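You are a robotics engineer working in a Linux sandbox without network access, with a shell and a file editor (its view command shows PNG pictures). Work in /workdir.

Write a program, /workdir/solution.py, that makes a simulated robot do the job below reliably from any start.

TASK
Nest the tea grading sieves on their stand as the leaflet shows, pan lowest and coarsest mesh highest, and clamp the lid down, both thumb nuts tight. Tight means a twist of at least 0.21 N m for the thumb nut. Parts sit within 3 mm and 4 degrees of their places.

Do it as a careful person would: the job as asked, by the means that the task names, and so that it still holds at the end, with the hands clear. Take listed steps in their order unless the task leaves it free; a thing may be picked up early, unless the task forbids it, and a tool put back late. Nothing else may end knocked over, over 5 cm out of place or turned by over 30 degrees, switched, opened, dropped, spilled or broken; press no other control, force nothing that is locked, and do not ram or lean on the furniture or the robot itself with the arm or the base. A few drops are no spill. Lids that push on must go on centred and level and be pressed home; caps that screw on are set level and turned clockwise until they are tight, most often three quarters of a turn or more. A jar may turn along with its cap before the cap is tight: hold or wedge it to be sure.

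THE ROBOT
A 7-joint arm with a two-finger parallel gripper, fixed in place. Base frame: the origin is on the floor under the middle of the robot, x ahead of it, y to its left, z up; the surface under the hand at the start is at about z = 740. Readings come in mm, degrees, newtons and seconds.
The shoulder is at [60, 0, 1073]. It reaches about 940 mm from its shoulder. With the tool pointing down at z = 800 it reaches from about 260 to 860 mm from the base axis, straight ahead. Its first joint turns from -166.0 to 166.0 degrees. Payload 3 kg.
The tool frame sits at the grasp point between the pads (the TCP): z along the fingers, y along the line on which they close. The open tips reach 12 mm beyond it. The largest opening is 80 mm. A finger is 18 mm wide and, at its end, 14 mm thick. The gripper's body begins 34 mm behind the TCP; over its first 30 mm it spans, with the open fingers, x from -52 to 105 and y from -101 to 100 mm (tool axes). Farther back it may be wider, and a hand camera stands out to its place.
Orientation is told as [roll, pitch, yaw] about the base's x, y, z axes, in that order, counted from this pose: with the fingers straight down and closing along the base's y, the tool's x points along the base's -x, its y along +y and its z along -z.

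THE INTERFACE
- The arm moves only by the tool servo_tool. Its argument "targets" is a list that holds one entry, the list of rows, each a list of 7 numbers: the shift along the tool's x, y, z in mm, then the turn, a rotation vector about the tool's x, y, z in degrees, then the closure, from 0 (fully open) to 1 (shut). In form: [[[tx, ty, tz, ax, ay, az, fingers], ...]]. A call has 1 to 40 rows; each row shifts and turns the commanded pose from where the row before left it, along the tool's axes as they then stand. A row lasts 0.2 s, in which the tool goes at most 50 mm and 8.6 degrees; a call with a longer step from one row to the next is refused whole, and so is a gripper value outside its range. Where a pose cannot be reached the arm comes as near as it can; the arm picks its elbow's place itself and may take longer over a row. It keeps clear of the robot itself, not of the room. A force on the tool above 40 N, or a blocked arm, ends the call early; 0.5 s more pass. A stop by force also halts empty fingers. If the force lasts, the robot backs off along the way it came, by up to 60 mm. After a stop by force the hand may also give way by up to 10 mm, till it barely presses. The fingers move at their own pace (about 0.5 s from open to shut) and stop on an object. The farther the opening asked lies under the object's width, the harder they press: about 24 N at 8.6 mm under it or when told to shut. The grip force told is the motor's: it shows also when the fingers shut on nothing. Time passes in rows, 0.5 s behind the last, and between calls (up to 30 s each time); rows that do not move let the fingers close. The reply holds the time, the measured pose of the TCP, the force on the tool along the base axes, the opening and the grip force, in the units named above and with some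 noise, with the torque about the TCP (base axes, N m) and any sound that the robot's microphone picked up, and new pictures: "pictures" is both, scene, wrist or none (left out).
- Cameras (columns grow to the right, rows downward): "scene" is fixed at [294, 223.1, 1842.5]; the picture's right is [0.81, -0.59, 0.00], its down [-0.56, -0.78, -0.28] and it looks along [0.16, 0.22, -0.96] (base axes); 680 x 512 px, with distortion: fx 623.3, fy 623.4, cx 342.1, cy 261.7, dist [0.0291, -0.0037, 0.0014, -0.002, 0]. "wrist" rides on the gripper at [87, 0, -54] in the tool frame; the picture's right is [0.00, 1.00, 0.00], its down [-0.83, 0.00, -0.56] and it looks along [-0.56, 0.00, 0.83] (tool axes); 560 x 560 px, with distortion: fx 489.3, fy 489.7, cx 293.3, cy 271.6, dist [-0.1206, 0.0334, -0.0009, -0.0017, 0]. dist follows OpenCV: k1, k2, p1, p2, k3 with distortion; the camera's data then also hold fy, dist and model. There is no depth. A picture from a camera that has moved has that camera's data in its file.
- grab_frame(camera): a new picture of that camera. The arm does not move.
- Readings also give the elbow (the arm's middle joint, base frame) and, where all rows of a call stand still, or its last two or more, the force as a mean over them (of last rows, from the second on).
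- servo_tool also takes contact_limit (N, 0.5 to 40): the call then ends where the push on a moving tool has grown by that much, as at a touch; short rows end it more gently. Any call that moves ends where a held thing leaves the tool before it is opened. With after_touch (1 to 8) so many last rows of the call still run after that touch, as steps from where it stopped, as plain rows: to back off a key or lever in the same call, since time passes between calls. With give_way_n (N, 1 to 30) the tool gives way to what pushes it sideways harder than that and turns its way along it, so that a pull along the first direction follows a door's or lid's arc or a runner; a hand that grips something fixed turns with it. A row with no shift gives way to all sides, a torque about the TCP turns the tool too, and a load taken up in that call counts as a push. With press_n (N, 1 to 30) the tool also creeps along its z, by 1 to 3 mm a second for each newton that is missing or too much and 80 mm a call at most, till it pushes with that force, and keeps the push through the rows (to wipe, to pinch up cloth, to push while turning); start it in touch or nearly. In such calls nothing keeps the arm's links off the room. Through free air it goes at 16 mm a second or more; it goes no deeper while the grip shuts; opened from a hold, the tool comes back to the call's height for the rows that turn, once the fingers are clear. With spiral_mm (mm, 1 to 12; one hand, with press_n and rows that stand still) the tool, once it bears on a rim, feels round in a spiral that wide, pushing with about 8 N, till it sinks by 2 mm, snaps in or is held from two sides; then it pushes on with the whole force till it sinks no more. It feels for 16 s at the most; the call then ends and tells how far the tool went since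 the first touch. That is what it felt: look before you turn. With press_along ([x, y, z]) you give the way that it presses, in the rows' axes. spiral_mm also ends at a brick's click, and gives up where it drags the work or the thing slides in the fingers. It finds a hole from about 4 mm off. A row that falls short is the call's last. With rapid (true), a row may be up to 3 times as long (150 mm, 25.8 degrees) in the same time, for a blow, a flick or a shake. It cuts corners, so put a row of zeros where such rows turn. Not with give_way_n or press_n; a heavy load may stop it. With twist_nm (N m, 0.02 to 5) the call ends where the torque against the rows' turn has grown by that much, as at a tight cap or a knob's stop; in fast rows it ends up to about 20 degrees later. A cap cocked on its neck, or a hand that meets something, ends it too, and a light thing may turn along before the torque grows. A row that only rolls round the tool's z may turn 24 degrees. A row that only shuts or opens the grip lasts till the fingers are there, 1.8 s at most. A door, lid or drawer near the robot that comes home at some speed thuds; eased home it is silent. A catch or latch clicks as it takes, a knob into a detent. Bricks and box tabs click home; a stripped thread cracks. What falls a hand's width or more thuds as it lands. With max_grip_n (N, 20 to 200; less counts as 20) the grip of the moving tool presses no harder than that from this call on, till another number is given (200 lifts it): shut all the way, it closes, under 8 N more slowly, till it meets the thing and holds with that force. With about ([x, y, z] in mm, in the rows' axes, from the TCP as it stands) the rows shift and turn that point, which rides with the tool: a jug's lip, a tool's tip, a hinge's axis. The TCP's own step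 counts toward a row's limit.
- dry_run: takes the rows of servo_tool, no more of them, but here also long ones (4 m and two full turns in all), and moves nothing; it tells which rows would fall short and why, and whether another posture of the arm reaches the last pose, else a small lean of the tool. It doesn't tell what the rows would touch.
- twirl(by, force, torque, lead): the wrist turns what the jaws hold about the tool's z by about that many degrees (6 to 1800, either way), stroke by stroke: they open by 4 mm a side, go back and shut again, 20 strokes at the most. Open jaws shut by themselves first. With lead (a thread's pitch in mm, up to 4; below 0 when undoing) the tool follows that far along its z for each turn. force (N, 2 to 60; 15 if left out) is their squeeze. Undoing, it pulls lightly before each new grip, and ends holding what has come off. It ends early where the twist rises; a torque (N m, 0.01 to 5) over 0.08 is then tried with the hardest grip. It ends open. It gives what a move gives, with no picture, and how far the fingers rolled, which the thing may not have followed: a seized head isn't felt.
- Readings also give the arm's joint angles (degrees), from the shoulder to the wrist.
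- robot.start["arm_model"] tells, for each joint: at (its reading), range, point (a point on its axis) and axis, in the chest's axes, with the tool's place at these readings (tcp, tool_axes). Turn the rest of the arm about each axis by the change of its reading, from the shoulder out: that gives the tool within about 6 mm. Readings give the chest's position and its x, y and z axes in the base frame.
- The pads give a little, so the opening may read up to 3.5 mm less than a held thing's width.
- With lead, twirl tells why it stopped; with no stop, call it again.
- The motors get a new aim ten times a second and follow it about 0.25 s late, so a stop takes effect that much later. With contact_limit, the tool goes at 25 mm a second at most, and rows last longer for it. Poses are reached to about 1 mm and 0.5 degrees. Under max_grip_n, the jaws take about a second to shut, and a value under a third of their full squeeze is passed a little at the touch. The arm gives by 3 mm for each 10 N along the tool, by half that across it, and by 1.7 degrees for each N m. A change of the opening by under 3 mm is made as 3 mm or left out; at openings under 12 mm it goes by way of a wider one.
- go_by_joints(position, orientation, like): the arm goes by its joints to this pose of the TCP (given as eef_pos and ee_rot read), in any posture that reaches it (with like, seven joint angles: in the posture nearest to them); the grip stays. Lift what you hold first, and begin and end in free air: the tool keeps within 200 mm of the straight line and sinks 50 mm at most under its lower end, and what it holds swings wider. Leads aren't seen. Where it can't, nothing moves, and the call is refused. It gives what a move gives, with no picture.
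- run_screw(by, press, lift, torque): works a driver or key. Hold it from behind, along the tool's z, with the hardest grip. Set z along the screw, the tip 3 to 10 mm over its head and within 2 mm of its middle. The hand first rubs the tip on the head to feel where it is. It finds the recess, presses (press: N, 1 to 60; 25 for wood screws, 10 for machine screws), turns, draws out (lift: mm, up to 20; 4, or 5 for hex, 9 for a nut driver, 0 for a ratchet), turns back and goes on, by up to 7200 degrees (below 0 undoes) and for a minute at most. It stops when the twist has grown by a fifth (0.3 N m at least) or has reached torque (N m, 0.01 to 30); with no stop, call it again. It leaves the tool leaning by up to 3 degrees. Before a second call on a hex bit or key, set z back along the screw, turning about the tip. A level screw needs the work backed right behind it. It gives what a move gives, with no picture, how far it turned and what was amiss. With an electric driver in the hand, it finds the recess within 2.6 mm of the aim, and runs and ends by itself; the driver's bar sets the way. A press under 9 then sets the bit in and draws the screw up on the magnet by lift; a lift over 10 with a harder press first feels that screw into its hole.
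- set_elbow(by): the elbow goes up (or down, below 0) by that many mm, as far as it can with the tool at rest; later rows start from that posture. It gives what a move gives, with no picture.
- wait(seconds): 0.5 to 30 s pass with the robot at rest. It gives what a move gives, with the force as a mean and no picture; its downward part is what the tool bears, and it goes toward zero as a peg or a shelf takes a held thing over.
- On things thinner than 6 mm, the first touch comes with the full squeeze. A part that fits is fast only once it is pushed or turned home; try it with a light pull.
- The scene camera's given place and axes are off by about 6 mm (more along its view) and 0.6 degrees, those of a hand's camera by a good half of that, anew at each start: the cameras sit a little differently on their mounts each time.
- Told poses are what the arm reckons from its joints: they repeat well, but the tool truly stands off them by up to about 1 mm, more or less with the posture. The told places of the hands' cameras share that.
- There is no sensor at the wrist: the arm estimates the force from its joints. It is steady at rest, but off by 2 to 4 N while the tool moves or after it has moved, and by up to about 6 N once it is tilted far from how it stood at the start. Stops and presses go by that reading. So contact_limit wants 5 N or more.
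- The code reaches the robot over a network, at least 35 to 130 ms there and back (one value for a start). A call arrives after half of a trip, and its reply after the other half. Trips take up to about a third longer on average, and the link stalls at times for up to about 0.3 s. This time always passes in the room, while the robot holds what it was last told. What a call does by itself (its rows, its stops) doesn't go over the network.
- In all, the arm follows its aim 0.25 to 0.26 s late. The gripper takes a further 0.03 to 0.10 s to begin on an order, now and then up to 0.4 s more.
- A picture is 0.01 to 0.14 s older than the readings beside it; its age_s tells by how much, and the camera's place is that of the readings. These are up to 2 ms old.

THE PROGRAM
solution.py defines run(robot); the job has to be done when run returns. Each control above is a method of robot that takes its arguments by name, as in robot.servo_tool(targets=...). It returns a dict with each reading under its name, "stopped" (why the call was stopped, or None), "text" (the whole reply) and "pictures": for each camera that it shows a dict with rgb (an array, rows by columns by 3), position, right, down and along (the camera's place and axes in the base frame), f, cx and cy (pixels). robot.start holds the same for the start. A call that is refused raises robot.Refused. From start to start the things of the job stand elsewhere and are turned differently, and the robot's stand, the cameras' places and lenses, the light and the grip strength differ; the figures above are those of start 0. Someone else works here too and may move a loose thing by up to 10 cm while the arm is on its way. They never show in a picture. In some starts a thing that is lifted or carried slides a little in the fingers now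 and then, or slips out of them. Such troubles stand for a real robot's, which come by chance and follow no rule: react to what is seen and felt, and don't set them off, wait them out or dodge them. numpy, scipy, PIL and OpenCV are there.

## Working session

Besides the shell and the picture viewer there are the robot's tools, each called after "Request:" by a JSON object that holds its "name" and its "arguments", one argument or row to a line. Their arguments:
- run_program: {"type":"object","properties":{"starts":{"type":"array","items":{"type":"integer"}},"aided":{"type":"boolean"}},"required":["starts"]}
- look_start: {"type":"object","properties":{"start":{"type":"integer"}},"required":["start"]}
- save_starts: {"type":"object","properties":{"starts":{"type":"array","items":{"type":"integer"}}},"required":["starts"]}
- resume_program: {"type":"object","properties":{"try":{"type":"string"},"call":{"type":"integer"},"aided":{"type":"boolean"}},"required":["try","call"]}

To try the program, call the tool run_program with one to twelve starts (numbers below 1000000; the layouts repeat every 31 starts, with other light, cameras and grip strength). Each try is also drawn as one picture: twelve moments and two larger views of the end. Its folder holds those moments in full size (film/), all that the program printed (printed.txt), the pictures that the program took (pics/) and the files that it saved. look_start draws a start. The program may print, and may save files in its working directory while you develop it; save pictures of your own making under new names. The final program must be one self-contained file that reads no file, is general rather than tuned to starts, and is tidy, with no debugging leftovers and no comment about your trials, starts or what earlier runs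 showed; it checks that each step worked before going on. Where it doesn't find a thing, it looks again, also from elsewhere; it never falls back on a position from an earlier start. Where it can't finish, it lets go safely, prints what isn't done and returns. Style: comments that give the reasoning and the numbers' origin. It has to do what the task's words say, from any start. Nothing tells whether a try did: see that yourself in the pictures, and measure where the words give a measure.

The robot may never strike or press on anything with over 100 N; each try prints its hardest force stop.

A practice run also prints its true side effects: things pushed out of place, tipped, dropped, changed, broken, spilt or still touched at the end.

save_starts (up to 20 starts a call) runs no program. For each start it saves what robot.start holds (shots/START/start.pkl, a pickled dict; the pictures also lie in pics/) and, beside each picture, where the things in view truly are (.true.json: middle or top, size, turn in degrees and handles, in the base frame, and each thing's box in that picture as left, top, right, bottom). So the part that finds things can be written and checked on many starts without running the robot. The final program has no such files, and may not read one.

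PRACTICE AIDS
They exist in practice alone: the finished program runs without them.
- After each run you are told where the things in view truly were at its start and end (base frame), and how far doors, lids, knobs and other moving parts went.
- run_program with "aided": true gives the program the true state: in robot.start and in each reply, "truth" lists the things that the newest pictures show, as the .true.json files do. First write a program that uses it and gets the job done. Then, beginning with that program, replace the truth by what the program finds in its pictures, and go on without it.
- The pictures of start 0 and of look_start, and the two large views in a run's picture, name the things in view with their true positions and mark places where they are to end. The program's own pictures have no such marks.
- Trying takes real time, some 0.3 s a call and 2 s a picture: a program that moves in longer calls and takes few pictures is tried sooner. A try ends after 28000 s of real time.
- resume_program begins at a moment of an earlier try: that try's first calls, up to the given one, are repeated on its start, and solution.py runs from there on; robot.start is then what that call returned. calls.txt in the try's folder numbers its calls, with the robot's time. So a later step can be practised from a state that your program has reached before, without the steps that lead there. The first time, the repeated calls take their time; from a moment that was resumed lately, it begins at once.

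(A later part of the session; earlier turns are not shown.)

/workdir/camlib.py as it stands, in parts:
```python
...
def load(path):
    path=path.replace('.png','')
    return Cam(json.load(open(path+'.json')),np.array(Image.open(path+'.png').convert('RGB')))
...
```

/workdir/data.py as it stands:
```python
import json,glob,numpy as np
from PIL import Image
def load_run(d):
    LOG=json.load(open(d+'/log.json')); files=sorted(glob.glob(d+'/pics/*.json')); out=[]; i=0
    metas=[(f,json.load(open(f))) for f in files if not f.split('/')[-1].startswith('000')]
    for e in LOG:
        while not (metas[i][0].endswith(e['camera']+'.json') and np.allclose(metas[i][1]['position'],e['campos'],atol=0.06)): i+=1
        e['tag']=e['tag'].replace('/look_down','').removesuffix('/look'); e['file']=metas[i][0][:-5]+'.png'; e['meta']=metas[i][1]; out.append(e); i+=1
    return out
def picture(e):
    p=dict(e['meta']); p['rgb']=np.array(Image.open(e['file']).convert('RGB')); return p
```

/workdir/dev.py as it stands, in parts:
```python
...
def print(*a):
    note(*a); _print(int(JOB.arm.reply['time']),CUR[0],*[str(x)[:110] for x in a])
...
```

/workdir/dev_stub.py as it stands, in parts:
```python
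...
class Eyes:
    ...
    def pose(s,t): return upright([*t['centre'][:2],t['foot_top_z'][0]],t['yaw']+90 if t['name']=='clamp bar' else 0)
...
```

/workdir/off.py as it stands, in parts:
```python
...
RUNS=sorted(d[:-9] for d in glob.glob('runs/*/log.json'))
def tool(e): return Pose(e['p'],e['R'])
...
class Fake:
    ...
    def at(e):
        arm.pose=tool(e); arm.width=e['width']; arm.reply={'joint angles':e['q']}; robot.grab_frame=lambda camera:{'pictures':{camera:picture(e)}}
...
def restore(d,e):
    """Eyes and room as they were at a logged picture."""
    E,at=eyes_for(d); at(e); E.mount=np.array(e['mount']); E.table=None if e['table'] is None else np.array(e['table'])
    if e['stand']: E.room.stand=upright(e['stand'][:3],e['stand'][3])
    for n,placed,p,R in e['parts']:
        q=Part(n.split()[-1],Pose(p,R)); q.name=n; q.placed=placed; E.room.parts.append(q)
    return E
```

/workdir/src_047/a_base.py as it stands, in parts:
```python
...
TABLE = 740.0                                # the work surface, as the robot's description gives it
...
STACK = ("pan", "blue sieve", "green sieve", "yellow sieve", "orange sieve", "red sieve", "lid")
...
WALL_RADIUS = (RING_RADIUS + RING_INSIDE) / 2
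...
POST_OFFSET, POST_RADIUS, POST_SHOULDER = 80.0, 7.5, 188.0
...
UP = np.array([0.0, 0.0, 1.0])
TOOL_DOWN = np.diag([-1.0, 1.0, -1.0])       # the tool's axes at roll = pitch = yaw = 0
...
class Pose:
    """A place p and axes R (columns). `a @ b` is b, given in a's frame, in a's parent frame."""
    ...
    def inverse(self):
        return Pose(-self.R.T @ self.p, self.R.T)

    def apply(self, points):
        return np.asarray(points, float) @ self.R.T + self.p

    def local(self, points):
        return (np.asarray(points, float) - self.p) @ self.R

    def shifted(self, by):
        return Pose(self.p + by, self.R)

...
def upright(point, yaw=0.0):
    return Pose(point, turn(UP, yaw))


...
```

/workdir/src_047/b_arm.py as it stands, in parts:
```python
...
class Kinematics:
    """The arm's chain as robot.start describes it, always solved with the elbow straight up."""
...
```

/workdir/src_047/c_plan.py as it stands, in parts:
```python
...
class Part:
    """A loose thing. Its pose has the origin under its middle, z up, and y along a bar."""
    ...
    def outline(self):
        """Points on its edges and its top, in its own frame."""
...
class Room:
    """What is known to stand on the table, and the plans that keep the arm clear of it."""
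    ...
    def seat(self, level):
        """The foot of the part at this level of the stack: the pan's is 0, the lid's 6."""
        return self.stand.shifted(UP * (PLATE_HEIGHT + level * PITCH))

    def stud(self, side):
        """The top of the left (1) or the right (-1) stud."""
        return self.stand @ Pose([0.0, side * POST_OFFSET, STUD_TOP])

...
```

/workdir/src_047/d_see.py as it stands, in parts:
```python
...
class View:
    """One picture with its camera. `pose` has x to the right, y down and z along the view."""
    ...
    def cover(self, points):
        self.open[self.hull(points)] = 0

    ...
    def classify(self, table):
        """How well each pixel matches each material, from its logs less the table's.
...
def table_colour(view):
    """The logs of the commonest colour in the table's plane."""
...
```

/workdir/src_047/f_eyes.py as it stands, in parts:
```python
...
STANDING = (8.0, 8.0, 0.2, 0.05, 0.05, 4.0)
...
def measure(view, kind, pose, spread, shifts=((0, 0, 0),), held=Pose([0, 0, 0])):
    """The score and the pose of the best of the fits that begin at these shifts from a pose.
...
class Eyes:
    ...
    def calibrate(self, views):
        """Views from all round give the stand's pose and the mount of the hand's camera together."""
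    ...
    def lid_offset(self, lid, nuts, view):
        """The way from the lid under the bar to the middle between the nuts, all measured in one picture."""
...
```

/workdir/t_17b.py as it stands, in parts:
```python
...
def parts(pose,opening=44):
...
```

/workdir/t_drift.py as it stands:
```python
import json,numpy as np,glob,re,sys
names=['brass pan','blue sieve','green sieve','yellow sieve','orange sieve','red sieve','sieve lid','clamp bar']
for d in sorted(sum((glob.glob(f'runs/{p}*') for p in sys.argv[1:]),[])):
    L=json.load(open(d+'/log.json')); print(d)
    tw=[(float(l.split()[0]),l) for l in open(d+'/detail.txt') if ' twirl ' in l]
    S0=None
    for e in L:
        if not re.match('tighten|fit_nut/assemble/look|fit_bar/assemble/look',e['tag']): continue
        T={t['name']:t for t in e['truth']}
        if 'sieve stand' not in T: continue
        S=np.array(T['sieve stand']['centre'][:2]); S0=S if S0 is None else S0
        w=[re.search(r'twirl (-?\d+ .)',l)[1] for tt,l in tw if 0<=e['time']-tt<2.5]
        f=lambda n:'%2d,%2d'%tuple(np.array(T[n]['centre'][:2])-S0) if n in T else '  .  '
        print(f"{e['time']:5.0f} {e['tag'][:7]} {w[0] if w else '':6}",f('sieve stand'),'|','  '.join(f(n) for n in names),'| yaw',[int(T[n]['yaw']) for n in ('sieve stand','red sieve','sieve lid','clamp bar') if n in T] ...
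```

Request:
{"name": "run_program", "arguments": {
  "starts": [236,237,238,239,240,241,242,243,244,245,246,247]
}}

```text
start 236: the program ran to its end; ended at 984 s after 434 calls; force stops 0; side effects: none; picture: runs/047_start236/film.png
truly, at the start (base frame, mm): sieve stand middle [602.0, 144.0, 849.0], turned -86.0 degrees; brass pan middle [749.0, -212.0, 756.0], turned -95.0 degrees; blue sieve middle [635.0, 386.0, 756.0], turned -176.0 degrees; green sieve middle [337.0, 47.0, 756.0], turned 85.0 degrees; yellow sieve middle [646.0, 564.0, 756.0], turned 128.0 degrees; orange sieve middle [563.0, -87.0, 756.0], turned -65.0 degrees; red sieve middle [417.0, 330.0, 756.0], turned 95.0 degrees; sieve lid middle [439.0, 558.0, 753.0], turned 54.0 degrees; clamp bar middle [446.0, 108.0, 758.0], turned -102.0 degrees; thumb nut middle [348.0, -100.0, 748.0], turned 75.0 degrees; thumb nut middle [651.0, -267.0, 748.0], turned 26.0 degrees; bar rest middle [446.0, 108.0, 746.0], turned -102.0 degrees
truly, at the end (base frame, mm): sieve stand middle [601.0, 144.0, 849.0], turned -86.0 degrees; brass pan middle [602.0, 144.0, 772.0], turned -61.0 degrees; blue sieve middle [602.0, 145.0, 796.0], turned 158.0 degrees; green sieve middle [602.0, 145.0, 820.0], turned -63.0 degrees; yellow sieve middle [602.0, 145.0, 844.0], turned 92.0 degrees; orange sieve middle [602.0, 145.0, 868.0], turned -41.0 degrees; red sieve middle [602.0, 144.0, 892.0], turned 64.0 degrees; sieve lid middle [602.0, 144.0, 913.0], turned 15.0 degrees; clamp bar middle [601.0, 144.0, 933.0], turned -86.0 degrees; thumb nut middle [607.0, 64.0, 946.0], turned 89.0 degrees; thumb nut middle [596.0, 224.0, 946.0], turned 68.0 degrees; bar rest middle [446.0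, 108.0, 746.0], turned -102.0 degrees; leaflet middle [889.0, 122.0, 873.0], turned -84.0 degrees
Trouble: stopped in row 4: the held thing left the tool; the commanded pose is now the measured one
Trouble: stopped in row 4: the held thing left the tool; the commanded pose is now the measured one
Trouble: stopped in row 10: the held thing left the tool; the commanded pose is now the measured one
The sieves are nested, the lid is clamped and both nuts are tight.

start 237: the program ran to its end; ended at 919 s after 413 calls; force stops 0; side effects: none; picture: runs/047_start237/film.png
truly, at the start (base frame, mm): sieve stand middle [576.0, 493.0, 849.0], turned -45.0 degrees; brass pan middle [874.0, 311.0, 756.0], turned 122.0 degrees; blue sieve middle [375.0, 619.0, 756.0], turned -15.0 degrees; green sieve middle [579.0, 256.0, 756.0], turned -40.0 degrees; yellow sieve middle [339.0, 816.0, 756.0], turned -143.0 degrees; orange sieve middle [719.0, 354.0, 756.0], turned -41.0 degrees; red sieve middle [266.0, 370.0, 756.0], turned 135.0 degrees; sieve lid middle [174.0, 662.0, 753.0], turned -89.0 degrees; clamp bar middle [427.0, 410.0, 758.0], turned -60.0 degrees; thumb nut middle [707.0, 139.0, 748.0], turned 172.0 degrees; thumb nut middle [520.0, 165.0, 748.0], turned 100.0 degrees
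truly, at the end (base frame, mm): sieve stand middle [576.0, 493.0, 849.0], turned -45.0 degrees; brass pan middle [576.0, 494.0, 772.0], turned 146.0 degrees; blue sieve middle [576.0, 494.0, 796.0], turned -38.0 degrees; green sieve middle [577.0, 494.0, 820.0], turned -20.0 degrees; yellow sieve middle [576.0, 494.0, 844.0], turned -164.0 degrees; orange sieve middle [577.0, 494.0, 868.0], turned -26.0 degrees; red sieve middle [577.0, 495.0, 892.0], turned 119.0 degrees; sieve lid middle [577.0, 494.0, 913.0], turned -124.0 degrees; clamp bar middle [577.0, 493.0, 933.0], turned -45.0 degrees; thumb nut middle [520.0, 550.0, 946.0], turned -162.0 degrees; thumb nut middle [632.0, 436.0, 946.0], turned 104.0 degrees; bar rest middle [428.0, 411.0, 746.0], turned -60.0 degrees; leaflet middle [694.0, 685.0, 873.0], turned -44.0 degrees
Trouble: stopped in row 8: the held thing left the tool; the commanded pose is now the measured one
The sieves are nested, the lid is clamped and both nuts are tight.

start 238: the program ran to its end; ended at 969 s after 430 calls; force stops 0; side effects: none; picture: runs/047_start238/film.png
truly, at the start (base frame, mm): sieve stand middle [607.0, -56.0, 849.0], turned -86.0 degrees; brass pan middle [801.0, -347.0, 756.0], turned 88.0 degrees; blue sieve middle [663.0, 147.0, 756.0], turned 30.0 degrees; green sieve middle [463.0, -370.0, 756.0], turned -70.0 degrees; yellow sieve middle [741.0, 364.0, 756.0], turned 109.0 degrees; orange sieve middle [624.0, -270.0, 756.0], turned -56.0 degrees; red sieve middle [456.0, 176.0, 756.0], turned 121.0 degrees; sieve lid middle [444.0, 329.0, 753.0], turned 174.0 degrees; clamp bar middle [473.0, -28.0, 758.0], turned -86.0 degrees; thumb nut middle [343.0, -91.0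, 748.0], turned 71.0 degrees; thumb nut middle [656.0, -399.0, 748.0], turned -136.0 degrees; bar rest middle [473.0, -28.0, 746.0], turned -86.0 degrees
truly, at the end (base frame, mm): sieve stand middle [606.0, -56.0, 849.0], turned -86.0 degrees; brass pan middle [607.0, -55.0, 772.0], turned 117.0 degrees; blue sieve middle [607.0, -55.0, 796.0], turned 10.0 degrees; green sieve middle [607.0, -55.0, 820.0], turned -34.0 degrees; yellow sieve middle [607.0, -56.0, 844.0], turned 73.0 degrees; orange sieve middle [607.0, -56.0, 868.0], turned -33.0 degrees; red sieve middle [606.0, -56.0, 892.0], turned 121.0 degrees; sieve lid middle [606.0, -56.0, 913.0], turned 129.0 degrees; clamp bar middle [606.0, -56.0, 933.0], turned -86.0 degrees; thumb nut middle [613.0, -136.0, 946.0], turned 62.0 degrees; thumb nut middle [600.0, 24.0, 946.0], turned -116.0 degrees; bar rest middle [473.0, -28.0, 746.0], turned -85.0 degrees; leaflet middle [892.0, -4.0, 873.0], turned -97.0 degrees
Trouble: stopped in row 4: the held thing left the tool; the commanded pose is now the measured one
Trouble: stopped in row 12: the held thing left the tool; the commanded pose is now the measured one
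The sieves are nested, the lid is clamped and both nuts are tight.

start 239: the program ran to its end; ended at 897 s after 374 calls; force stops 0; side effects: none; picture: runs/047_start239/film.png
truly, at the start (base frame, mm): sieve stand middle [545.0, 474.0, 849.0], turned -40.0 degrees; brass pan middle [852.0, 200.0, 756.0], turned 20.0 degrees; blue sieve middle [437.0, 671.0, 756.0], turned 44.0 degrees; green sieve middle [612.0, 265.0, 756.0], turned -29.0 degrees; yellow sieve middle [306.0, 781.0, 756.0], turned 33.0 degrees; orange sieve middle [736.0, 349.0, 756.0], turned 141.0 degrees; sieve lid middle [162.0, 653.0, 753.0], turned -28.0 degrees; clamp bar middle [415.0, 387.0, 758.0], turned -40.0 degrees; thumb nut middle [458.0, 155.0, 748.0], turned -121.0 degrees; thumb nut middle [582.0, 148.0, 748.0], turned -97.0 degrees; bar rest middle [415.0, 387.0, 746.0], turned -40.0 degrees
truly, at the end (base frame, mm): sieve stand middle [544.0, 474.0, 849.0], turned -40.0 degrees; brass pan middle [544.0, 475.0, 772.0], turned 48.0 degrees; blue sieve middle [544.0, 475.0, 796.0], turned 27.0 degrees; green sieve middle [543.0, 475.0, 820.0], turned -9.0 degrees; yellow sieve middle [544.0, 475.0, 844.0], turned 3.0 degrees; orange sieve middle [544.0, 475.0, 868.0], turned 161.0 degrees; red sieve middle [544.0, 475.0, 892.0], turned 156.0 degrees; sieve lid middle [544.0, 475.0, 913.0], turned -63.0 degrees; clamp bar middle [544.0, 474.0, 933.0], turned -40.0 degrees; thumb nut middle [483.0, 526.0, 946.0], turned -103.0 degrees; thumb nut middle [606.0, 422.0, 946.0], turned -86.0 degrees; bar rest middle [415.0, 387.0, 746.0], turned -40.0 degrees; leaflet middle [739.0, 641.0, 873.0], turned -46.0 degrees
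Trouble: stopped in row 6: the held thing left the tool; the commanded pose is now the measured one
The sieves are nested, the lid is clamped and both nuts are tight.

start 240: the program ran to its end; ended at 884 s after 375 calls; force stops 0; side effects: none; picture: runs/047_start240/film.png
truly, at the start (base frame, mm): sieve stand middle [787.0, 46.0, 849.0], turned -94.0 degrees; brass pan middle [841.0, -350.0, 756.0], turned 121.0 degrees; blue sieve middle [741.0, 246.0, 756.0], turned 86.0 degrees; green sieve middle [634.0, -225.0, 756.0], turned -14.0 degrees; yellow sieve middle [796.0, 410.0, 756.0], turned 157.0 degrees; orange sieve middle [826.0, -163.0, 756.0], turned -90.0 degrees; red sieve middle [559.0, 245.0, 756.0], turned -8.0 degrees; sieve lid middle [628.0, 395.0, 753.0], turned -64.0 degrees; clamp bar middle [598.0, 45.0, 758.0], turned -79.0 degrees; thumb nut middle [674.0, -102.0, 748.0], turned -168.0 degrees; thumb nut middle [706.0, -357.0, 748.0], turned -54.0 degrees; bar rest middle [598.0, 45.0, 746.0], turned -79.0 degrees
truly, at the end (base frame, mm): sieve stand middle [787.0, 46.0, 849.0], turned -94.0 degrees; brass pan middle [788.0, 47.0, 772.0], turned 153.0 degrees; blue sieve middle [788.0, 46.0, 796.0], turned 67.0 degrees; green sieve middle [788.0, 45.0, 820.0], turned 12.0 degrees; yellow sieve middle [789.0, 45.0, 844.0], turned 128.0 degrees; orange sieve middle [789.0, 45.0, 868.0], turned -74.0 degrees; red sieve middle [788.0, 46.0, 892.0], turned -33.0 degrees; sieve lid middle [788.0, 46.0, 913.0], turned -93.0 degrees; clamp bar middle [788.0, 45.0, 933.0], turned -94.0 degrees; thumb nut middle [782.0, -34.0, 946.0], turned -173.0 degrees; thumb nut middle [793.0, 126.0, 946.0], turned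 -23.0 degrees; bar rest middle [598.0, 45.0, 746.0], turned -79.0 degrees; leaflet middle [1020.0, -5.0, 873.0], turned -94.0 degrees
The sieves are nested, the lid is clamped and both nuts are tight.

start 241: the program ran to its end; ended at 932 s after 433 calls; force stops 0; side effects: none; picture: runs/047_start241/film.png
truly, at the start (base frame, mm): sieve stand middle [530.0, -389.0, 849.0], turned -135.0 degrees; brass pan middle [296.0, -683.0, 756.0], turned 10.0 degrees; blue sieve middle [693.0, -279.0, 756.0], turned -131.0 degrees; green sieve middle [313.0, -436.0, 756.0], turned 47.0 degrees; yellow sieve middle [854.0, -219.0, 756.0], turned -110.0 degrees; orange sieve middle [395.0, -552.0, 756.0], turned -126.0 degrees; red sieve middle [436.0, -115.0, 756.0], turned -8.0 degrees; sieve lid middle [670.0, 45.0, 753.0], turned -172.0 degrees; clamp bar middle [449.0, -262.0, 758.0], turned -135.0 degrees; thumb nut middle [270.0, -521.0, 748.0], turned -140.0 degrees; thumb nut middle [299.0, -187.0, 748.0], turned -158.0 degrees; bar rest middle [449.0, -262.0, 746.0], turned -135.0 degrees
truly, at the end (base frame, mm): sieve stand middle [530.0, -389.0, 849.0], turned -135.0 degrees; brass pan middle [530.0, -390.0, 772.0], turned 40.0 degrees; blue sieve middle [531.0, -390.0, 796.0], turned -146.0 degrees; green sieve middle [531.0, -389.0, 820.0], turned 67.0 degrees; yellow sieve middle [531.0, -389.0, 844.0], turned -137.0 degrees; orange sieve middle [531.0, -390.0, 868.0], turned -106.0 degrees; red sieve middle [531.0, -390.0, 892.0], turned -34.0 degrees; sieve lid middle [530.0, -389.0, 913.0], turned 142.0 degrees; clamp bar middle [531.0, -389.0, 933.0], turned -135.0 degrees; thumb nut middle [474.0, -445.0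, 946.0], turned -125.0 degrees; thumb nut middle [587.0, -332.0, 946.0], turned -157.0 degrees; bar rest middle [449.0, -262.0, 746.0], turned -135.0 degrees; leaflet middle [722.0, -527.0, 873.0], turned -137.0 degrees
Trouble: stopped in row 16: the held thing left the tool; the commanded pose is now the measured one
Trouble: stopped in row 4: the held thing left the tool; the commanded pose is now the measured one
The sieves are nested, the lid is clamped and both nuts are tight.

start 242: the program ran to its end; ended at 892 s after 393 calls; force stops 0; side effects: none; picture: runs/047_start242/film.png
truly, at the start (base frame, mm): sieve stand middle [535.0, 480.0, 849.0], turned -41.0 degrees; brass pan middle [833.0, 194.0, 756.0], turned -35.0 degrees; blue sieve middle [393.0, 600.0, 756.0], turned -51.0 degrees; green sieve middle [591.0, 271.0, 756.0], turned -44.0 degrees; yellow sieve middle [240.0, 795.0, 756.0], turned 171.0 degrees; orange sieve middle [718.0, 337.0, 756.0], turned -61.0 degrees; red sieve middle [277.0, 492.0, 756.0], turned -58.0 degrees; sieve lid middle [171.0, 615.0, 753.0], turned 76.0 degrees; clamp bar middle [414.0, 355.0, 758.0], turned -30.0 degrees; thumb nut middle [443.0, 212.0, 748.0], turned -38.0 degrees; thumb nut middle [771.0, 102.0, 748.0], turned 8.0 degrees
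truly, at the end (base frame, mm): sieve stand middle [535.0, 480.0, 849.0], turned -41.0 degrees; brass pan middle [536.0, 479.0, 772.0], turned -6.0 degrees; blue sieve middle [535.0, 479.0, 796.0], turned -66.0 degrees; green sieve middle [534.0, 480.0, 820.0], turned -25.0 degrees; yellow sieve middle [533.0, 479.0, 844.0], turned 137.0 degrees; orange sieve middle [533.0, 478.0, 868.0], turned -42.0 degrees; red sieve middle [534.0, 478.0, 892.0], turned -79.0 degrees; sieve lid middle [534.0, 478.0, 913.0], turned 40.0 degrees; clamp bar middle [536.0, 478.0, 933.0], turned -41.0 degrees; thumb nut middle [596.0, 428.0, 946.0], turned -39.0 degrees; thumb nut middle [474.0, 532.0, 946.0], turned 39.0 degrees; bar rest middle [414.0, 355.0, 746.0], turned -30.0 degrees; leaflet middle [755.0, 593.0, 873.0], turned -47.0 degrees
Trouble: the yellow sieve has moved
The sieves are nested, the lid is clamped and both nuts are tight.

start 243: the program ran to its end; ended at 917 s after 388 calls; force stops 0; side effects: none; picture: runs/047_start243/film.png
truly, at the start (base frame, mm): sieve stand middle [654.0, -6.0, 849.0], turned -93.0 degrees; brass pan middle [738.0, -398.0, 756.0], turned -171.0 degrees; blue sieve middle [738.0, 211.0, 756.0], turned -92.0 degrees; green sieve middle [375.0, -204.0, 756.0], turned -115.0 degrees; yellow sieve middle [800.0, 408.0, 756.0], turned 66.0 degrees; orange sieve middle [635.0, -207.0, 756.0], turned -102.0 degrees; red sieve middle [411.0, 98.0, 756.0], turned 121.0 degrees; sieve lid middle [561.0, 364.0, 753.0], turned 156.0 degrees; clamp bar middle [528.0, 51.0, 758.0], turned -100.0 degrees; thumb nut middle [495.0, -213.0, 748.0], turned -175.0 degrees; thumb nut middle [561.0, -363.0, 748.0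], turned 58.0 degrees; bar rest middle [528.0, 51.0, 746.0], turned -100.0 degrees
truly, at the end (base frame, mm): sieve stand middle [654.0, -6.0, 849.0], turned -93.0 degrees; brass pan middle [655.0, -6.0, 772.0], turned -139.0 degrees; blue sieve middle [655.0, -5.0, 796.0], turned -111.0 degrees; green sieve middle [655.0, -5.0, 820.0], turned -84.0 degrees; yellow sieve middle [655.0, -6.0, 844.0], turned 38.0 degrees; orange sieve middle [655.0, -6.0, 868.0], turned -86.0 degrees; red sieve middle [655.0, -6.0, 892.0], turned 78.0 degrees; sieve lid middle [654.0, -6.0, 913.0], turned 118.0 degrees; clamp bar middle [655.0, -6.0, 933.0], turned -93.0 degrees; thumb nut middle [650.0, -86.0, 946.0], turned 140.0 degrees; thumb nut middle [658.0, 74.0, 946.0], turned 88.0 degrees; bar rest middle [528.0, 51.0, 746.0], turned -100.0 degrees; leaflet middle [897.0, -93.0, 873.0], turned -99.0 degrees
Trouble: stopped in row 10: the held thing left the tool; the commanded pose is now the measured one
The sieves are nested, the lid is clamped and both nuts are tight.

start 244: the program ran to its end; ended at 870 s after 372 calls; force stops 0; side effects: none; picture: runs/047_start244/film.png
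truly, at the start (base frame, mm): sieve stand middle [510.0, 573.0, 849.0], turned -46.0 degrees; brass pan middle [846.0, 399.0, 756.0], turned 82.0 degrees; blue sieve middle [392.0, 733.0, 756.0], turned -39.0 degrees; green sieve middle [575.0, 350.0, 756.0], turned -154.0 degrees; yellow sieve middle [268.0, 840.0, 756.0], turned -16.0 degrees; orange sieve middle [666.0, 460.0, 756.0], turned -38.0 degrees; red sieve middle [293.0, 638.0, 756.0], turned -61.0 degrees; sieve lid middle [166.0, 729.0, 753.0], turned -36.0 degrees; clamp bar middle [403.0, 471.0, 758.0], turned -67.0 degrees; thumb nut middle [469.0, 255.0, 748.0], turned -147.0 degrees; thumb nut middle [627.0, 172.0, 748.0], turned -35.0 degrees
truly, at the end (base frame, mm): sieve stand middle [509.0, 572.0, 849.0], turned -46.0 degrees; brass pan middle [509.0, 573.0, 772.0], turned 112.0 degrees; blue sieve middle [509.0, 574.0, 796.0], turned -53.0 degrees; green sieve middle [509.0, 573.0, 820.0], turned -140.0 degrees; yellow sieve middle [509.0, 572.0, 844.0], turned -40.0 degrees; orange sieve middle [509.0, 571.0, 868.0], turned -23.0 degrees; red sieve middle [509.0, 571.0, 892.0], turned -81.0 degrees; sieve lid middle [508.0, 571.0, 913.0], turned -67.0 degrees; clamp bar middle [509.0, 572.0, 933.0], turned -46.0 degrees; thumb nut middle [565.0, 514.0, 946.0], turned -142.0 degrees; thumb nut middle [453.0, 629.0, 946.0], turned -5.0 degrees; bar rest middle [403.0, 471.0, 746.0], turned -67.0 degrees; leaflet middle [715.0, 711.0, 873.0], turned -56.0 degrees
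The sieves are nested, the lid is clamped and both nuts are tight.

start 245: the program ran to its end; ended at 860 s after 371 calls; force stops 0; side effects: none; picture: runs/047_start245/film.png
truly, at the start (base frame, mm): sieve stand middle [629.0, -52.0, 849.0], turned -107.0 degrees; brass pan middle [734.0, -426.0, 756.0], turned -56.0 degrees; blue sieve middle [683.0, 138.0, 756.0], turned -88.0 degrees; green sieve middle [504.0, -246.0, 756.0], turned -90.0 degrees; yellow sieve middle [835.0, 268.0, 756.0], turned -122.0 degrees; orange sieve middle [684.0, -269.0, 756.0], turned -82.0 degrees; red sieve middle [527.0, 150.0, 756.0], turned -86.0 degrees; sieve lid middle [555.0, 290.0, 753.0], turned -5.0 degrees; clamp bar middle [437.0, -84.0, 758.0], turned -117.0 degrees; thumb nut middle [514.0, -411.0, 748.0], turned -72.0 degrees; thumb nut middle [608.0, -405.0, 748.0], turned -155.0 degrees; bar rest middle [437.0, -84.0, 746.0], turned -117.0 degrees
truly, at the end (base frame, mm): sieve stand middle [628.0, -52.0, 849.0], turned -107.0 degrees; brass pan middle [628.0, -53.0, 772.0], turned -28.0 degrees; blue sieve middle [628.0, -53.0, 796.0], turned -105.0 degrees; green sieve middle [629.0, -52.0, 820.0], turned -72.0 degrees; yellow sieve middle [629.0, -52.0, 844.0], turned -144.0 degrees; orange sieve middle [629.0, -53.0, 868.0], turned -143.0 degrees; red sieve middle [629.0, -52.0, 892.0], turned -112.0 degrees; sieve lid middle [629.0, -53.0, 913.0], turned -42.0 degrees; clamp bar middle [628.0, -53.0, 933.0], turned 73.0 degrees; thumb nut middle [651.0, 25.0, 946.0], turned -40.0 degrees; thumb nut middle [606.0, -129.0, 946.0], turned -137.0 degrees; bar rest middle [437.0, -84.0, 746.0], turned -117.0 degrees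; leaflet middle [889.0, -80.0, 873.0], turned -80.0 degrees
The sieves are nested, the lid is clamped and both nuts are tight.

start 246: the program ran to its end; ended at 923 s after 387 calls; force stops 0; side effects: none; picture: runs/047_start246/film.png
truly, at the start (base frame, mm): sieve stand middle [672.0, 110.0, 849.0], turned -93.0 degrees; brass pan middle [661.0, -319.0, 756.0], turned 115.0 degrees; blue sieve middle [703.0, 313.0, 756.0], turned -97.0 degrees; green sieve middle [557.0, -89.0, 756.0], turned -94.0 degrees; yellow sieve middle [643.0, 507.0, 756.0], turned 99.0 degrees; orange sieve middle [727.0, -121.0, 756.0], turned 19.0 degrees; red sieve middle [565.0, 342.0, 756.0], turned -86.0 degrees; sieve lid middle [395.0, 330.0, 753.0], turned -58.0 degrees; clamp bar middle [486.0, 127.0, 758.0], turned -85.0 degrees; thumb nut middle [410.0, -95.0, 748.0], turned 16.0 degrees; thumb nut middle [445.0, -16.0, 748.0], turned -96.0 degrees; bar rest middle [486.0, 127.0, 746.0], turned -85.0 degrees
truly, at the end (base frame, mm): sieve stand middle [672.0, 110.0, 849.0], turned -93.0 degrees; brass pan middle [673.0, 110.0, 772.0], turned 156.0 degrees; blue sieve middle [673.0, 109.0, 796.0], turned -110.0 degrees; green sieve middle [673.0, 109.0, 820.0], turned -80.0 degrees; yellow sieve middle [673.0, 110.0, 844.0], turned 60.0 degrees; orange sieve middle [673.0, 110.0, 868.0], turned 35.0 degrees; red sieve middle [674.0, 110.0, 892.0], turned -111.0 degrees; sieve lid middle [674.0, 110.0, 913.0], turned -91.0 degrees; clamp bar middle [673.0, 109.0, 933.0], turned -93.0 degrees; thumb nut middle [677.0, 190.0, 946.0], turned 36.0 degrees; thumb nut middle [668.0, 30.0, 946.0], turned -131.0 degrees; bar rest middle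 [486.0, 127.0, 746.0], turned -85.0 degrees; leaflet middle [928.0, 171.0, 873.0], turned -94.0 degrees
Trouble: stopped in row 20: the held thing left the tool; the commanded pose is now the measured one
The sieves are nested, the lid is clamped and both nuts are tight.

start 247: the program ran to its end; ended at 910 s after 393 calls; force stops 0; side effects: none; picture: runs/047_start247/film.png
truly, at the start (base frame, mm): sieve stand middle [637.0, 149.0, 849.0], turned -82.0 degrees; brass pan middle [724.0, -269.0, 756.0], turned 170.0 degrees; blue sieve middle [627.0, 348.0, 756.0], turned -83.0 degrees; green sieve middle [458.0, -154.0, 756.0], turned -65.0 degrees; yellow sieve middle [752.0, 535.0, 756.0], turned -75.0 degrees; orange sieve middle [661.0, -99.0, 756.0], turned -61.0 degrees; red sieve middle [347.0, 251.0, 756.0], turned -67.0 degrees; sieve lid middle [456.0, 486.0, 753.0], turned 151.0 degrees; clamp bar middle [485.0, 216.0, 758.0], turned -97.0 degrees; thumb nut middle [408.0, 16.0, 748.0], turned -88.0 degrees; thumb nut middle [578.0, -334.0, 748.0], turned -34.0 degrees
truly, at the end (base frame, mm): sieve stand middle [636.0, 149.0, 849.0], turned -82.0 degrees; brass pan middle [636.0, 149.0, 772.0], turned -150.0 degrees; blue sieve middle [636.0, 149.0, 796.0], turned -100.0 degrees; green sieve middle [637.0, 149.0, 820.0], turned -30.0 degrees; yellow sieve middle [637.0, 149.0, 844.0], turned -95.0 degrees; orange sieve middle [637.0, 149.0, 868.0], turned -37.0 degrees; red sieve middle [636.0, 149.0, 892.0], turned -93.0 degrees; sieve lid middle [636.0, 149.0, 913.0], turned 120.0 degrees; clamp bar middle [635.0, 149.0, 933.0], turned -82.0 degrees; thumb nut middle [648.0, 70.0, 946.0], turned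 -95.0 degrees; thumb nut middle [624.0, 228.0, 946.0], turned 8.0 degrees; bar rest middle [485.0, 216.0, 746.0], turned -97.0 degrees; leaflet middle [893.0, 109.0, 873.0], turned -89.0 degrees
Trouble: the lid has moved
The sieves are nested, the lid is clamped and both nuts are tight.
```

View /workdir/runs/047_start242/film.png

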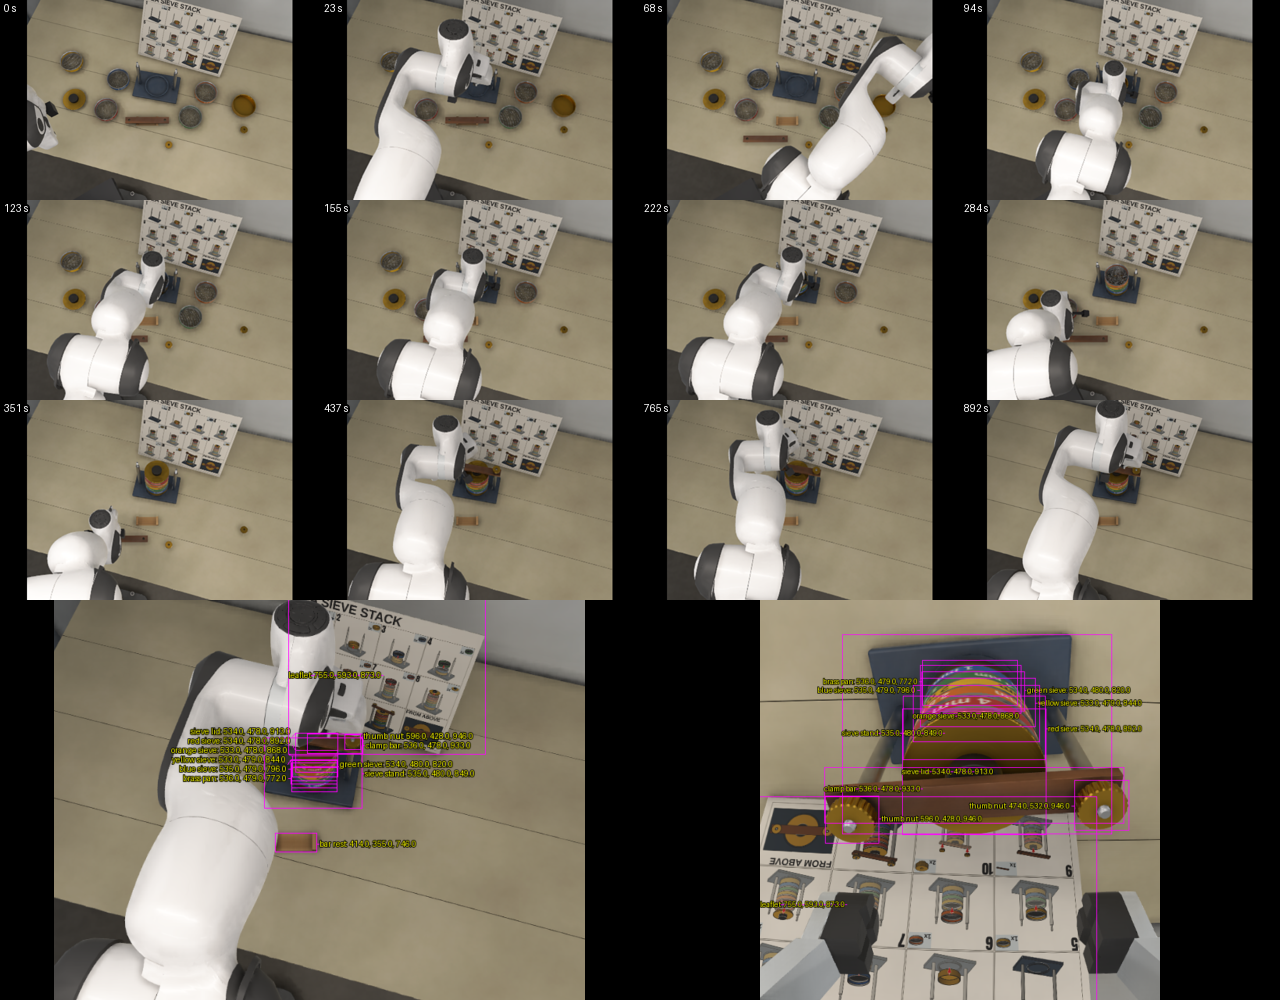

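```bash
cd /workdir; tail -125 runs/047_start242/calls.txt | grep -v "servo_tool" | tr '\n' ';'; echo; python t_drift.py 031_start131 | cut -c1-150
```

```text
272 427.8 s grab_frame;275 438.0 s grab_frame;280 444.7 s grab_frame;282 447.7 s go_by_joints;286 453.4 s grab_frame;288 506.0 s twirl;291 507.9 s grab_frame;294 561.2 s twirl;297 563.2 s grab_frame;301 595.7 s twirl;304 599.3 s grab_frame;309 609.9 s twirl;312 614.0 s grab_frame;315 623.1 s twirl;318 627.0 s grab_frame;323 645.4 s twirl;326 649.3 s grab_frame;328 652.9 s go_by_joints;332 658.0 s grab_frame;334 710.5 s twirl;337 712.5 s grab_frame;339 764.8 s twirl;342 766.9 s grab_frame;344 798.2 s twirl;347 802.5 s grab_frame;350 812.0 s twirl;353 816.1 s grab_frame;358 826.9 s twirl;361 830.9 s grab_frame;366 848.6 s twirl;369 852.1 s grab_frame;371 855.7 s go_by_joints;372 855.8 s grab_frame;373 858.7 s go_by_joints;381 873.6 s go_by_joints;382 873.6 s grab_frame;383 876.6 s go_by_joints;392 892.0 s go_by_joints;393 892.0 s grab_frame;
runs/031_start131
  374 fit_bar         0, 0 |  0, 0   1, 0   1, 1   2, 1   1, 1   1, 0   1,-1   1, 0 | yaw [-146, 174, 98, -146]
  412 fit_nut         0, 0 |  0,-1   1, 0   1, 1   2, 1   1, 1   1, 0   1,-1   1, 0 | yaw [-146, 174, 98, -146]
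  454 fit_nut         0, 0 |  0,-1   1, 0   1, 1   2, 1   1, 1   1, 0   1,-1   1, 1 | yaw [-146, 174, 98, -146]
  462 tighten         0, 0 |  0,-1   1, 0   1, 1   2, 1   1, 1   1, 0   1,-1   1, 1 | yaw [-146, 174, 98, -146]
  517 tighten 720 F   0, 0 |  0,-1   1, 0   1, 1   2, 1   1, 1   1, 0   1,-1   1, 0 | yaw [-146, 174, 98, -146]
  567 tighten 720 F   0, 0 |  0,-1   1, 0   1, 0   1, 1   1, 0   1, 0   1,-1   1, 0 | yaw [-146, 174, 98, -146]
  603 tighten 450 F   0,-1 |  0,-1   1, 0   1, 0   1, 1   1, 0   1, 0   1,-1   1, 0 | yaw [-146, 174, 98, -146]
  616 tighten 100 F   0,-1 |  0,-1   1, 0   1, 0   1, 1   1, 0   1, 0   1,-1   1,-1 | yaw [-146, 174, 98, -146]
  630 tighten 100 F   0,-1 |  0,-1   1, 0   1, 0   2, 1   1, 0   1,-1   2,-2   1,-1 | yaw [-146, 174, 98, -146]
  652 tighten 100 T   0,-1 |  0,-1   1, 0   1, 0   2, 1   1, 0   1,-1   2,-2   1,-1 | yaw [-146, 174, 98, -146]
  660 tighten         0,-1 |  0,-1   1, 0   1, 0   2, 1   1, 0   1,-1   2,-2   1,-1 | yaw [-146, 174, 98, -146]
  717 tighten 720 F   0,-1 |  0,-1   1, 0   1, 0   2, 1   1, 0   1,-1   2,-2   1,-1 | yaw [-146, 174, 98, -146]
  772 tighten 720 F   0,-1 |  0,-1   1, 0   1, 0   2, 1   1, 0   1,-1   2,-2   1,-1 | yaw [-146, 174, 98, -146]
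  811 tighten 524 F   0,-1 |  0,-1   1, 0   1, 0   2, 1   1, 0   1,-1   2,-2   1,-1 | yaw [-146, 174, 98, -146]
  824 tighten 100 F   0,-1 |  0,-1   1, 0   1, 0   2, 1   1, 0   1,-1   2,-2   1,-1 | yaw [-146, 174, 98, -146]
  843 tighten 100 T   0,-1 |  0,-1   1, 0   1, 0   2, 1   1, 0   1,-1   2,-2   1,-1 | yaw [-146, 174, 98, -146]
```

```bash
cd /workdir && ls runs/047_start242/pics | grep png | tr '\n' ' '; cat > t_clean.py <<'E'
# offline replay of a clean run's pictures: calibration, then the lid's offset in the last ones
from off import *
def setup(d,S):
    files=sorted(glob.glob(d+'/pics/*_wrist.png'))[1:]; n=int(d.split('start')[-1])%31
    def pic(f):
        p=json.load(open(f[:-4]+'.json')); p['rgb']=np.array(Image.open(f).convert('RGB')); return p
    st=pickle.load(open(f'shots/{n}/start.pkl','rb'))
    T0=Pose(st['eef_pos'],Rotation.from_euler('xyz',st['ee_rot'],degrees=True).as_matrix()@TOOL_DOWN); rel=T0.inverse()@View(st['pictures']['wrist']).told
    arm=Fake(); arm.kin=Kinematics(st); room=Room(arm.kin); robot=Fake(); E=Eyes(robot,arm,room)
    def look(f,w=44):
        p=pic(f); arm.pose=View(p).told@rel.inverse(); arm.width=w; robot.grab_frame=lambda camera:{'pictures':{'wrist':p}}; return E.look()
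    room.stand=S; E.scene=v=View(pic(sorted(glob.glob(d+'/pics/*_scene.png'))[1])); v.classify(table_colour(v))
    E.calibrate([look(f,80) for f in files[:6]])
    return E,look,files
if __name__=='__main__':
    E,look,files=setup('runs/047_start242',upright([535,480,740],49)); room=E.room; S=room.stand
    print(E.mount,E.table,S.p,S.yaw,room.leaflet.p,room.leaflet.yaw)
    def add(n,pose):
        q=Part(n.split()[-1],pose); q.name=n; q.placed=True; room.parts.append(q); return q
    P=[add(n,room.seat(l)) for l,n in enumerate(STACK)]; bar=add('bar',S.shifted(UP*POST_SHOULDER))
    nuts=[add('nut',room.stud(s).at(TABLE+198)) for s in (-1,1)]
    for f in files[-3:]:
        v=look(f); back=E.lid_offset(P[-1],nuts,v)
        print(f,'back',S.R.T@back,'lid',S.local(P[-1].pose.p),'nuts',[S.local(n.pose.p) for n in nuts])
        v=look(f); v.cover(P[-1].pose.apply(P[-1].outline())); print('  stand',S.local(measure(v,'stand',S,STANDING)[1].p))
E
python t_clean.py
```

```text
000_scene.png 000_wrist.png 002_scene.png 004_wrist.png 007_wrist.png 009_wrist.png 012_wrist.png 014_wrist.png 017_wrist.png 020_wrist.png 025_wrist.png 027_wrist.png 034_wrist.png 042_wrist.png 047_wrist.png 050_wrist.png 060_wrist.png 063_wrist.png 070_wrist.png 074_wrist.png 078_wrist.png 081_wrist.png 088_wrist.png 090_wrist.png 096_wrist.png 100_wrist.png 105_wrist.png 107_wrist.png 114_wrist.png 116_wrist.png 122_wrist.png 126_wrist.png 131_wrist.png 133_wrist.png 136_wrist.png 139_wrist.png 141_wrist.png 146_wrist.png 148_wrist.png 158_wrist.png 160_wrist.png 167_wrist.png 170_wrist.png 175_wrist.png 177_wrist.png 183_wrist.png 186_wrist.png 192_wrist.png 196_wrist.png 200_wrist.png 202_wrist.png 209_wrist.png 211_wrist.png 217_wrist.png 220_wrist.png 224_wrist.png 227_wrist.png 233_wrist.png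 235_wrist.png 244_wrist.png 247_wrist.png 251_wrist.png 254_wrist.png 260_wrist.png 262_wrist.png 271_wrist.png 273_wrist.png 277_wrist.png 279_wrist.png 286_wrist.png 288_wrist.png 294_wrist.png 298_wrist.png 302_wrist.png 304_wrist.png 310_wrist.png 314_wrist.png 319_wrist.png 325_wrist.png 331_wrist.png 338_wrist.png 346_wrist.png 354_wrist.png 360_wrist.png 369_wrist.png 375_wrist.png 381_wrist.png 387_wrist.png 392_wrist.png 399_wrist.png 407_wrist.png 415_wrist.png 419_wrist.png 429_wrist.png 440_wrist.png [-2.57  0.64 -2.2   0.01 -0.12 -0.05] [ 0.1  -0.21  5.06] [534.6  478.19 740.  ] 49.28037299424139 [689.59 529.5  740.  ] 42.28037299424142
runs/047_start242/pics/419_wrist.png back [1.52 0.34 0.  ] lid [ -2.38   0.34 159.99] nuts [array([ -0.6 , -79.18, 197.98]), array([ -1.12,  80.54, 197.98])]
  stand [-0.21  0.7  -0.11]
runs/047_start242/pics/429_wrist.png back [ 2.22 -0.05  0.  ] lid [ -3.13   0.57 159.99] nuts [array([ -0.64, -79.44, 197.97]), array([ -1.18,  80.47, 197.96])]
  stand [-0.44  0.46 -0.01]
runs/047_start242/pics/440_wrist.png back [1.55 0.38 0.  ] lid [ -2.31   0.06 159.98] nuts [array([ -0.42, -79.52, 197.95]), array([ -1.11,  80.39, 197.93])]
  stand [-0.19  0.44 -0.05]
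```

```bash
cd /workdir && for d in runs/038_* runs/042_* runs/047_*; do n=$(awk '/twirl/{c=0} /go_by_joints/{c++} END{print c}' $d/calls.txt); echo -n "${d##*start}:$n "; done; echo; cat > t_bias3.py <<'E'
from off import *
import re
rows=[]
for d in RUNS:
    if int(d[5:8])<25: continue
    L=json.load(open(d+'/log.json')); off=[]; close={}; far=None; S=None; inh=[]
    for k,e in enumerate(L):
        T={t['name']:t for t in e['truth']}
        if not e.get('stand') or 'parts' not in e: continue
        S=upright(e['stand'][:3],e['stand'][3])
        if 'sieve stand' in T: St=np.array(T['sieve stand']['centre'])
        if 'insert' in e['tag'] and 'sieve' in e['part'] and e['part'] in T:
            t=tool(e); y=t.R[:,1]*np.sign(t.R[:,1]@S.R[:,0]); c=np.array(T[e['part']]['centre'])
            off.append((t.p+y*WALL_RADIUS-c)@y); S0=(S.p-St)@S.R[:,0]
        if 'centre_lid' in e['tag'] and far is None and len(off)>3:
            nuts=[np.array(p[2]) for p in e['parts'] if p[0]=='nut' and p[1]]; tn=[np.array(t['centre']) for t in e['truth'] if t['name']=='thumb nut']
            if len(tn)<2: continue
            tm=np.mean(tn,0); ee=[x for x in load_run(d) if x['time']==e['time']][0]; E=restore(d,ee)
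            N=[p for p in E.room.parts if p.kind=='nut' and p.placed]; lid=[p for p in E.room.parts if p.kind=='lid'][0]
            back=E.lid_offset(lid,N,E.look()); x=S.R[:,0]
            far=(np.mean([n.pose.p for n in N],0)-tm)@x
            rows.append((np.mean(off),S0,(np.mean(nuts,0)-tm)@x,far,back@x-(tm-T['sieve lid']['centre'])@x)); print(d,np.round(rows[-1],1))
X=np.array(rows); print(len(X))
for i,n in enumerate(('survey','nuts close','nuts far')): print(n,'- tool offset: mean %.2f sd %.2f'%((X[:,i+1]-X[:,0]).mean(),(X[:,i+1]-X[:,0]).std()))
print('back error',X[:,4].mean(),X[:,4].std())
E
python t_bias3.py
```

```text
212:1 213:3 214:1 215:1 216:3 217:1 218:1 219:1 220:1 221:1 222:68 223:1 224:1 225:1 226:1 227:3 228:1 229:1 230:1 231:1 232:1 233:1 234:73 235:1 236:1 237:3 238:1 239:1 240:3 241:1 242:5 243:1 244:1 245:1 246:1 247:1 
runs/040_start132 [ 0.1 -1.1 -0.4 -1.2  0.5]
runs/040_start133 [ 0.4 -0.5 -0.5 -1.   0.5]
runs/040_start137 [ 0.3 -0.8 -0.2 -0.6  0.7]
runs/040_start138 [0.5 0.2 0.6 0.2 0.7]
runs/040_start139 [ 0.6 -0.2 -0.  -0.1 -0. ]
runs/040_start140 [ 0.4  1.   0.5  0.3 -1.1]
runs/040_start141 [0.3 0.5 1.2 0.8 0.9]
runs/040_start142 [-0.   0.1  0.6  0.   0.1]
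runs/040_start143 [ 0.6 -0.4 -0.5 -0.4 -0.6]
runs/041_start134 [ 0.3 -0.6 -0.9 -0.8 -0.2]
runs/041_start135 [0.2 1.8 1.6 1.8 0.9]
runs/041_start147 [ 0.1 -1.  -0.1 -0.9  0.4]
runs/041_start149 [ 0.3 -0.6 -0.3 -0.   0.1]
13
survey - tool offset: mean -0.43 sd 0.81
nuts close - tool offset: mean -0.19 sd 0.77
nuts far - tool offset: mean -0.46 sd 0.81
back error 0.2363660254266756 0.5680059106936105
```

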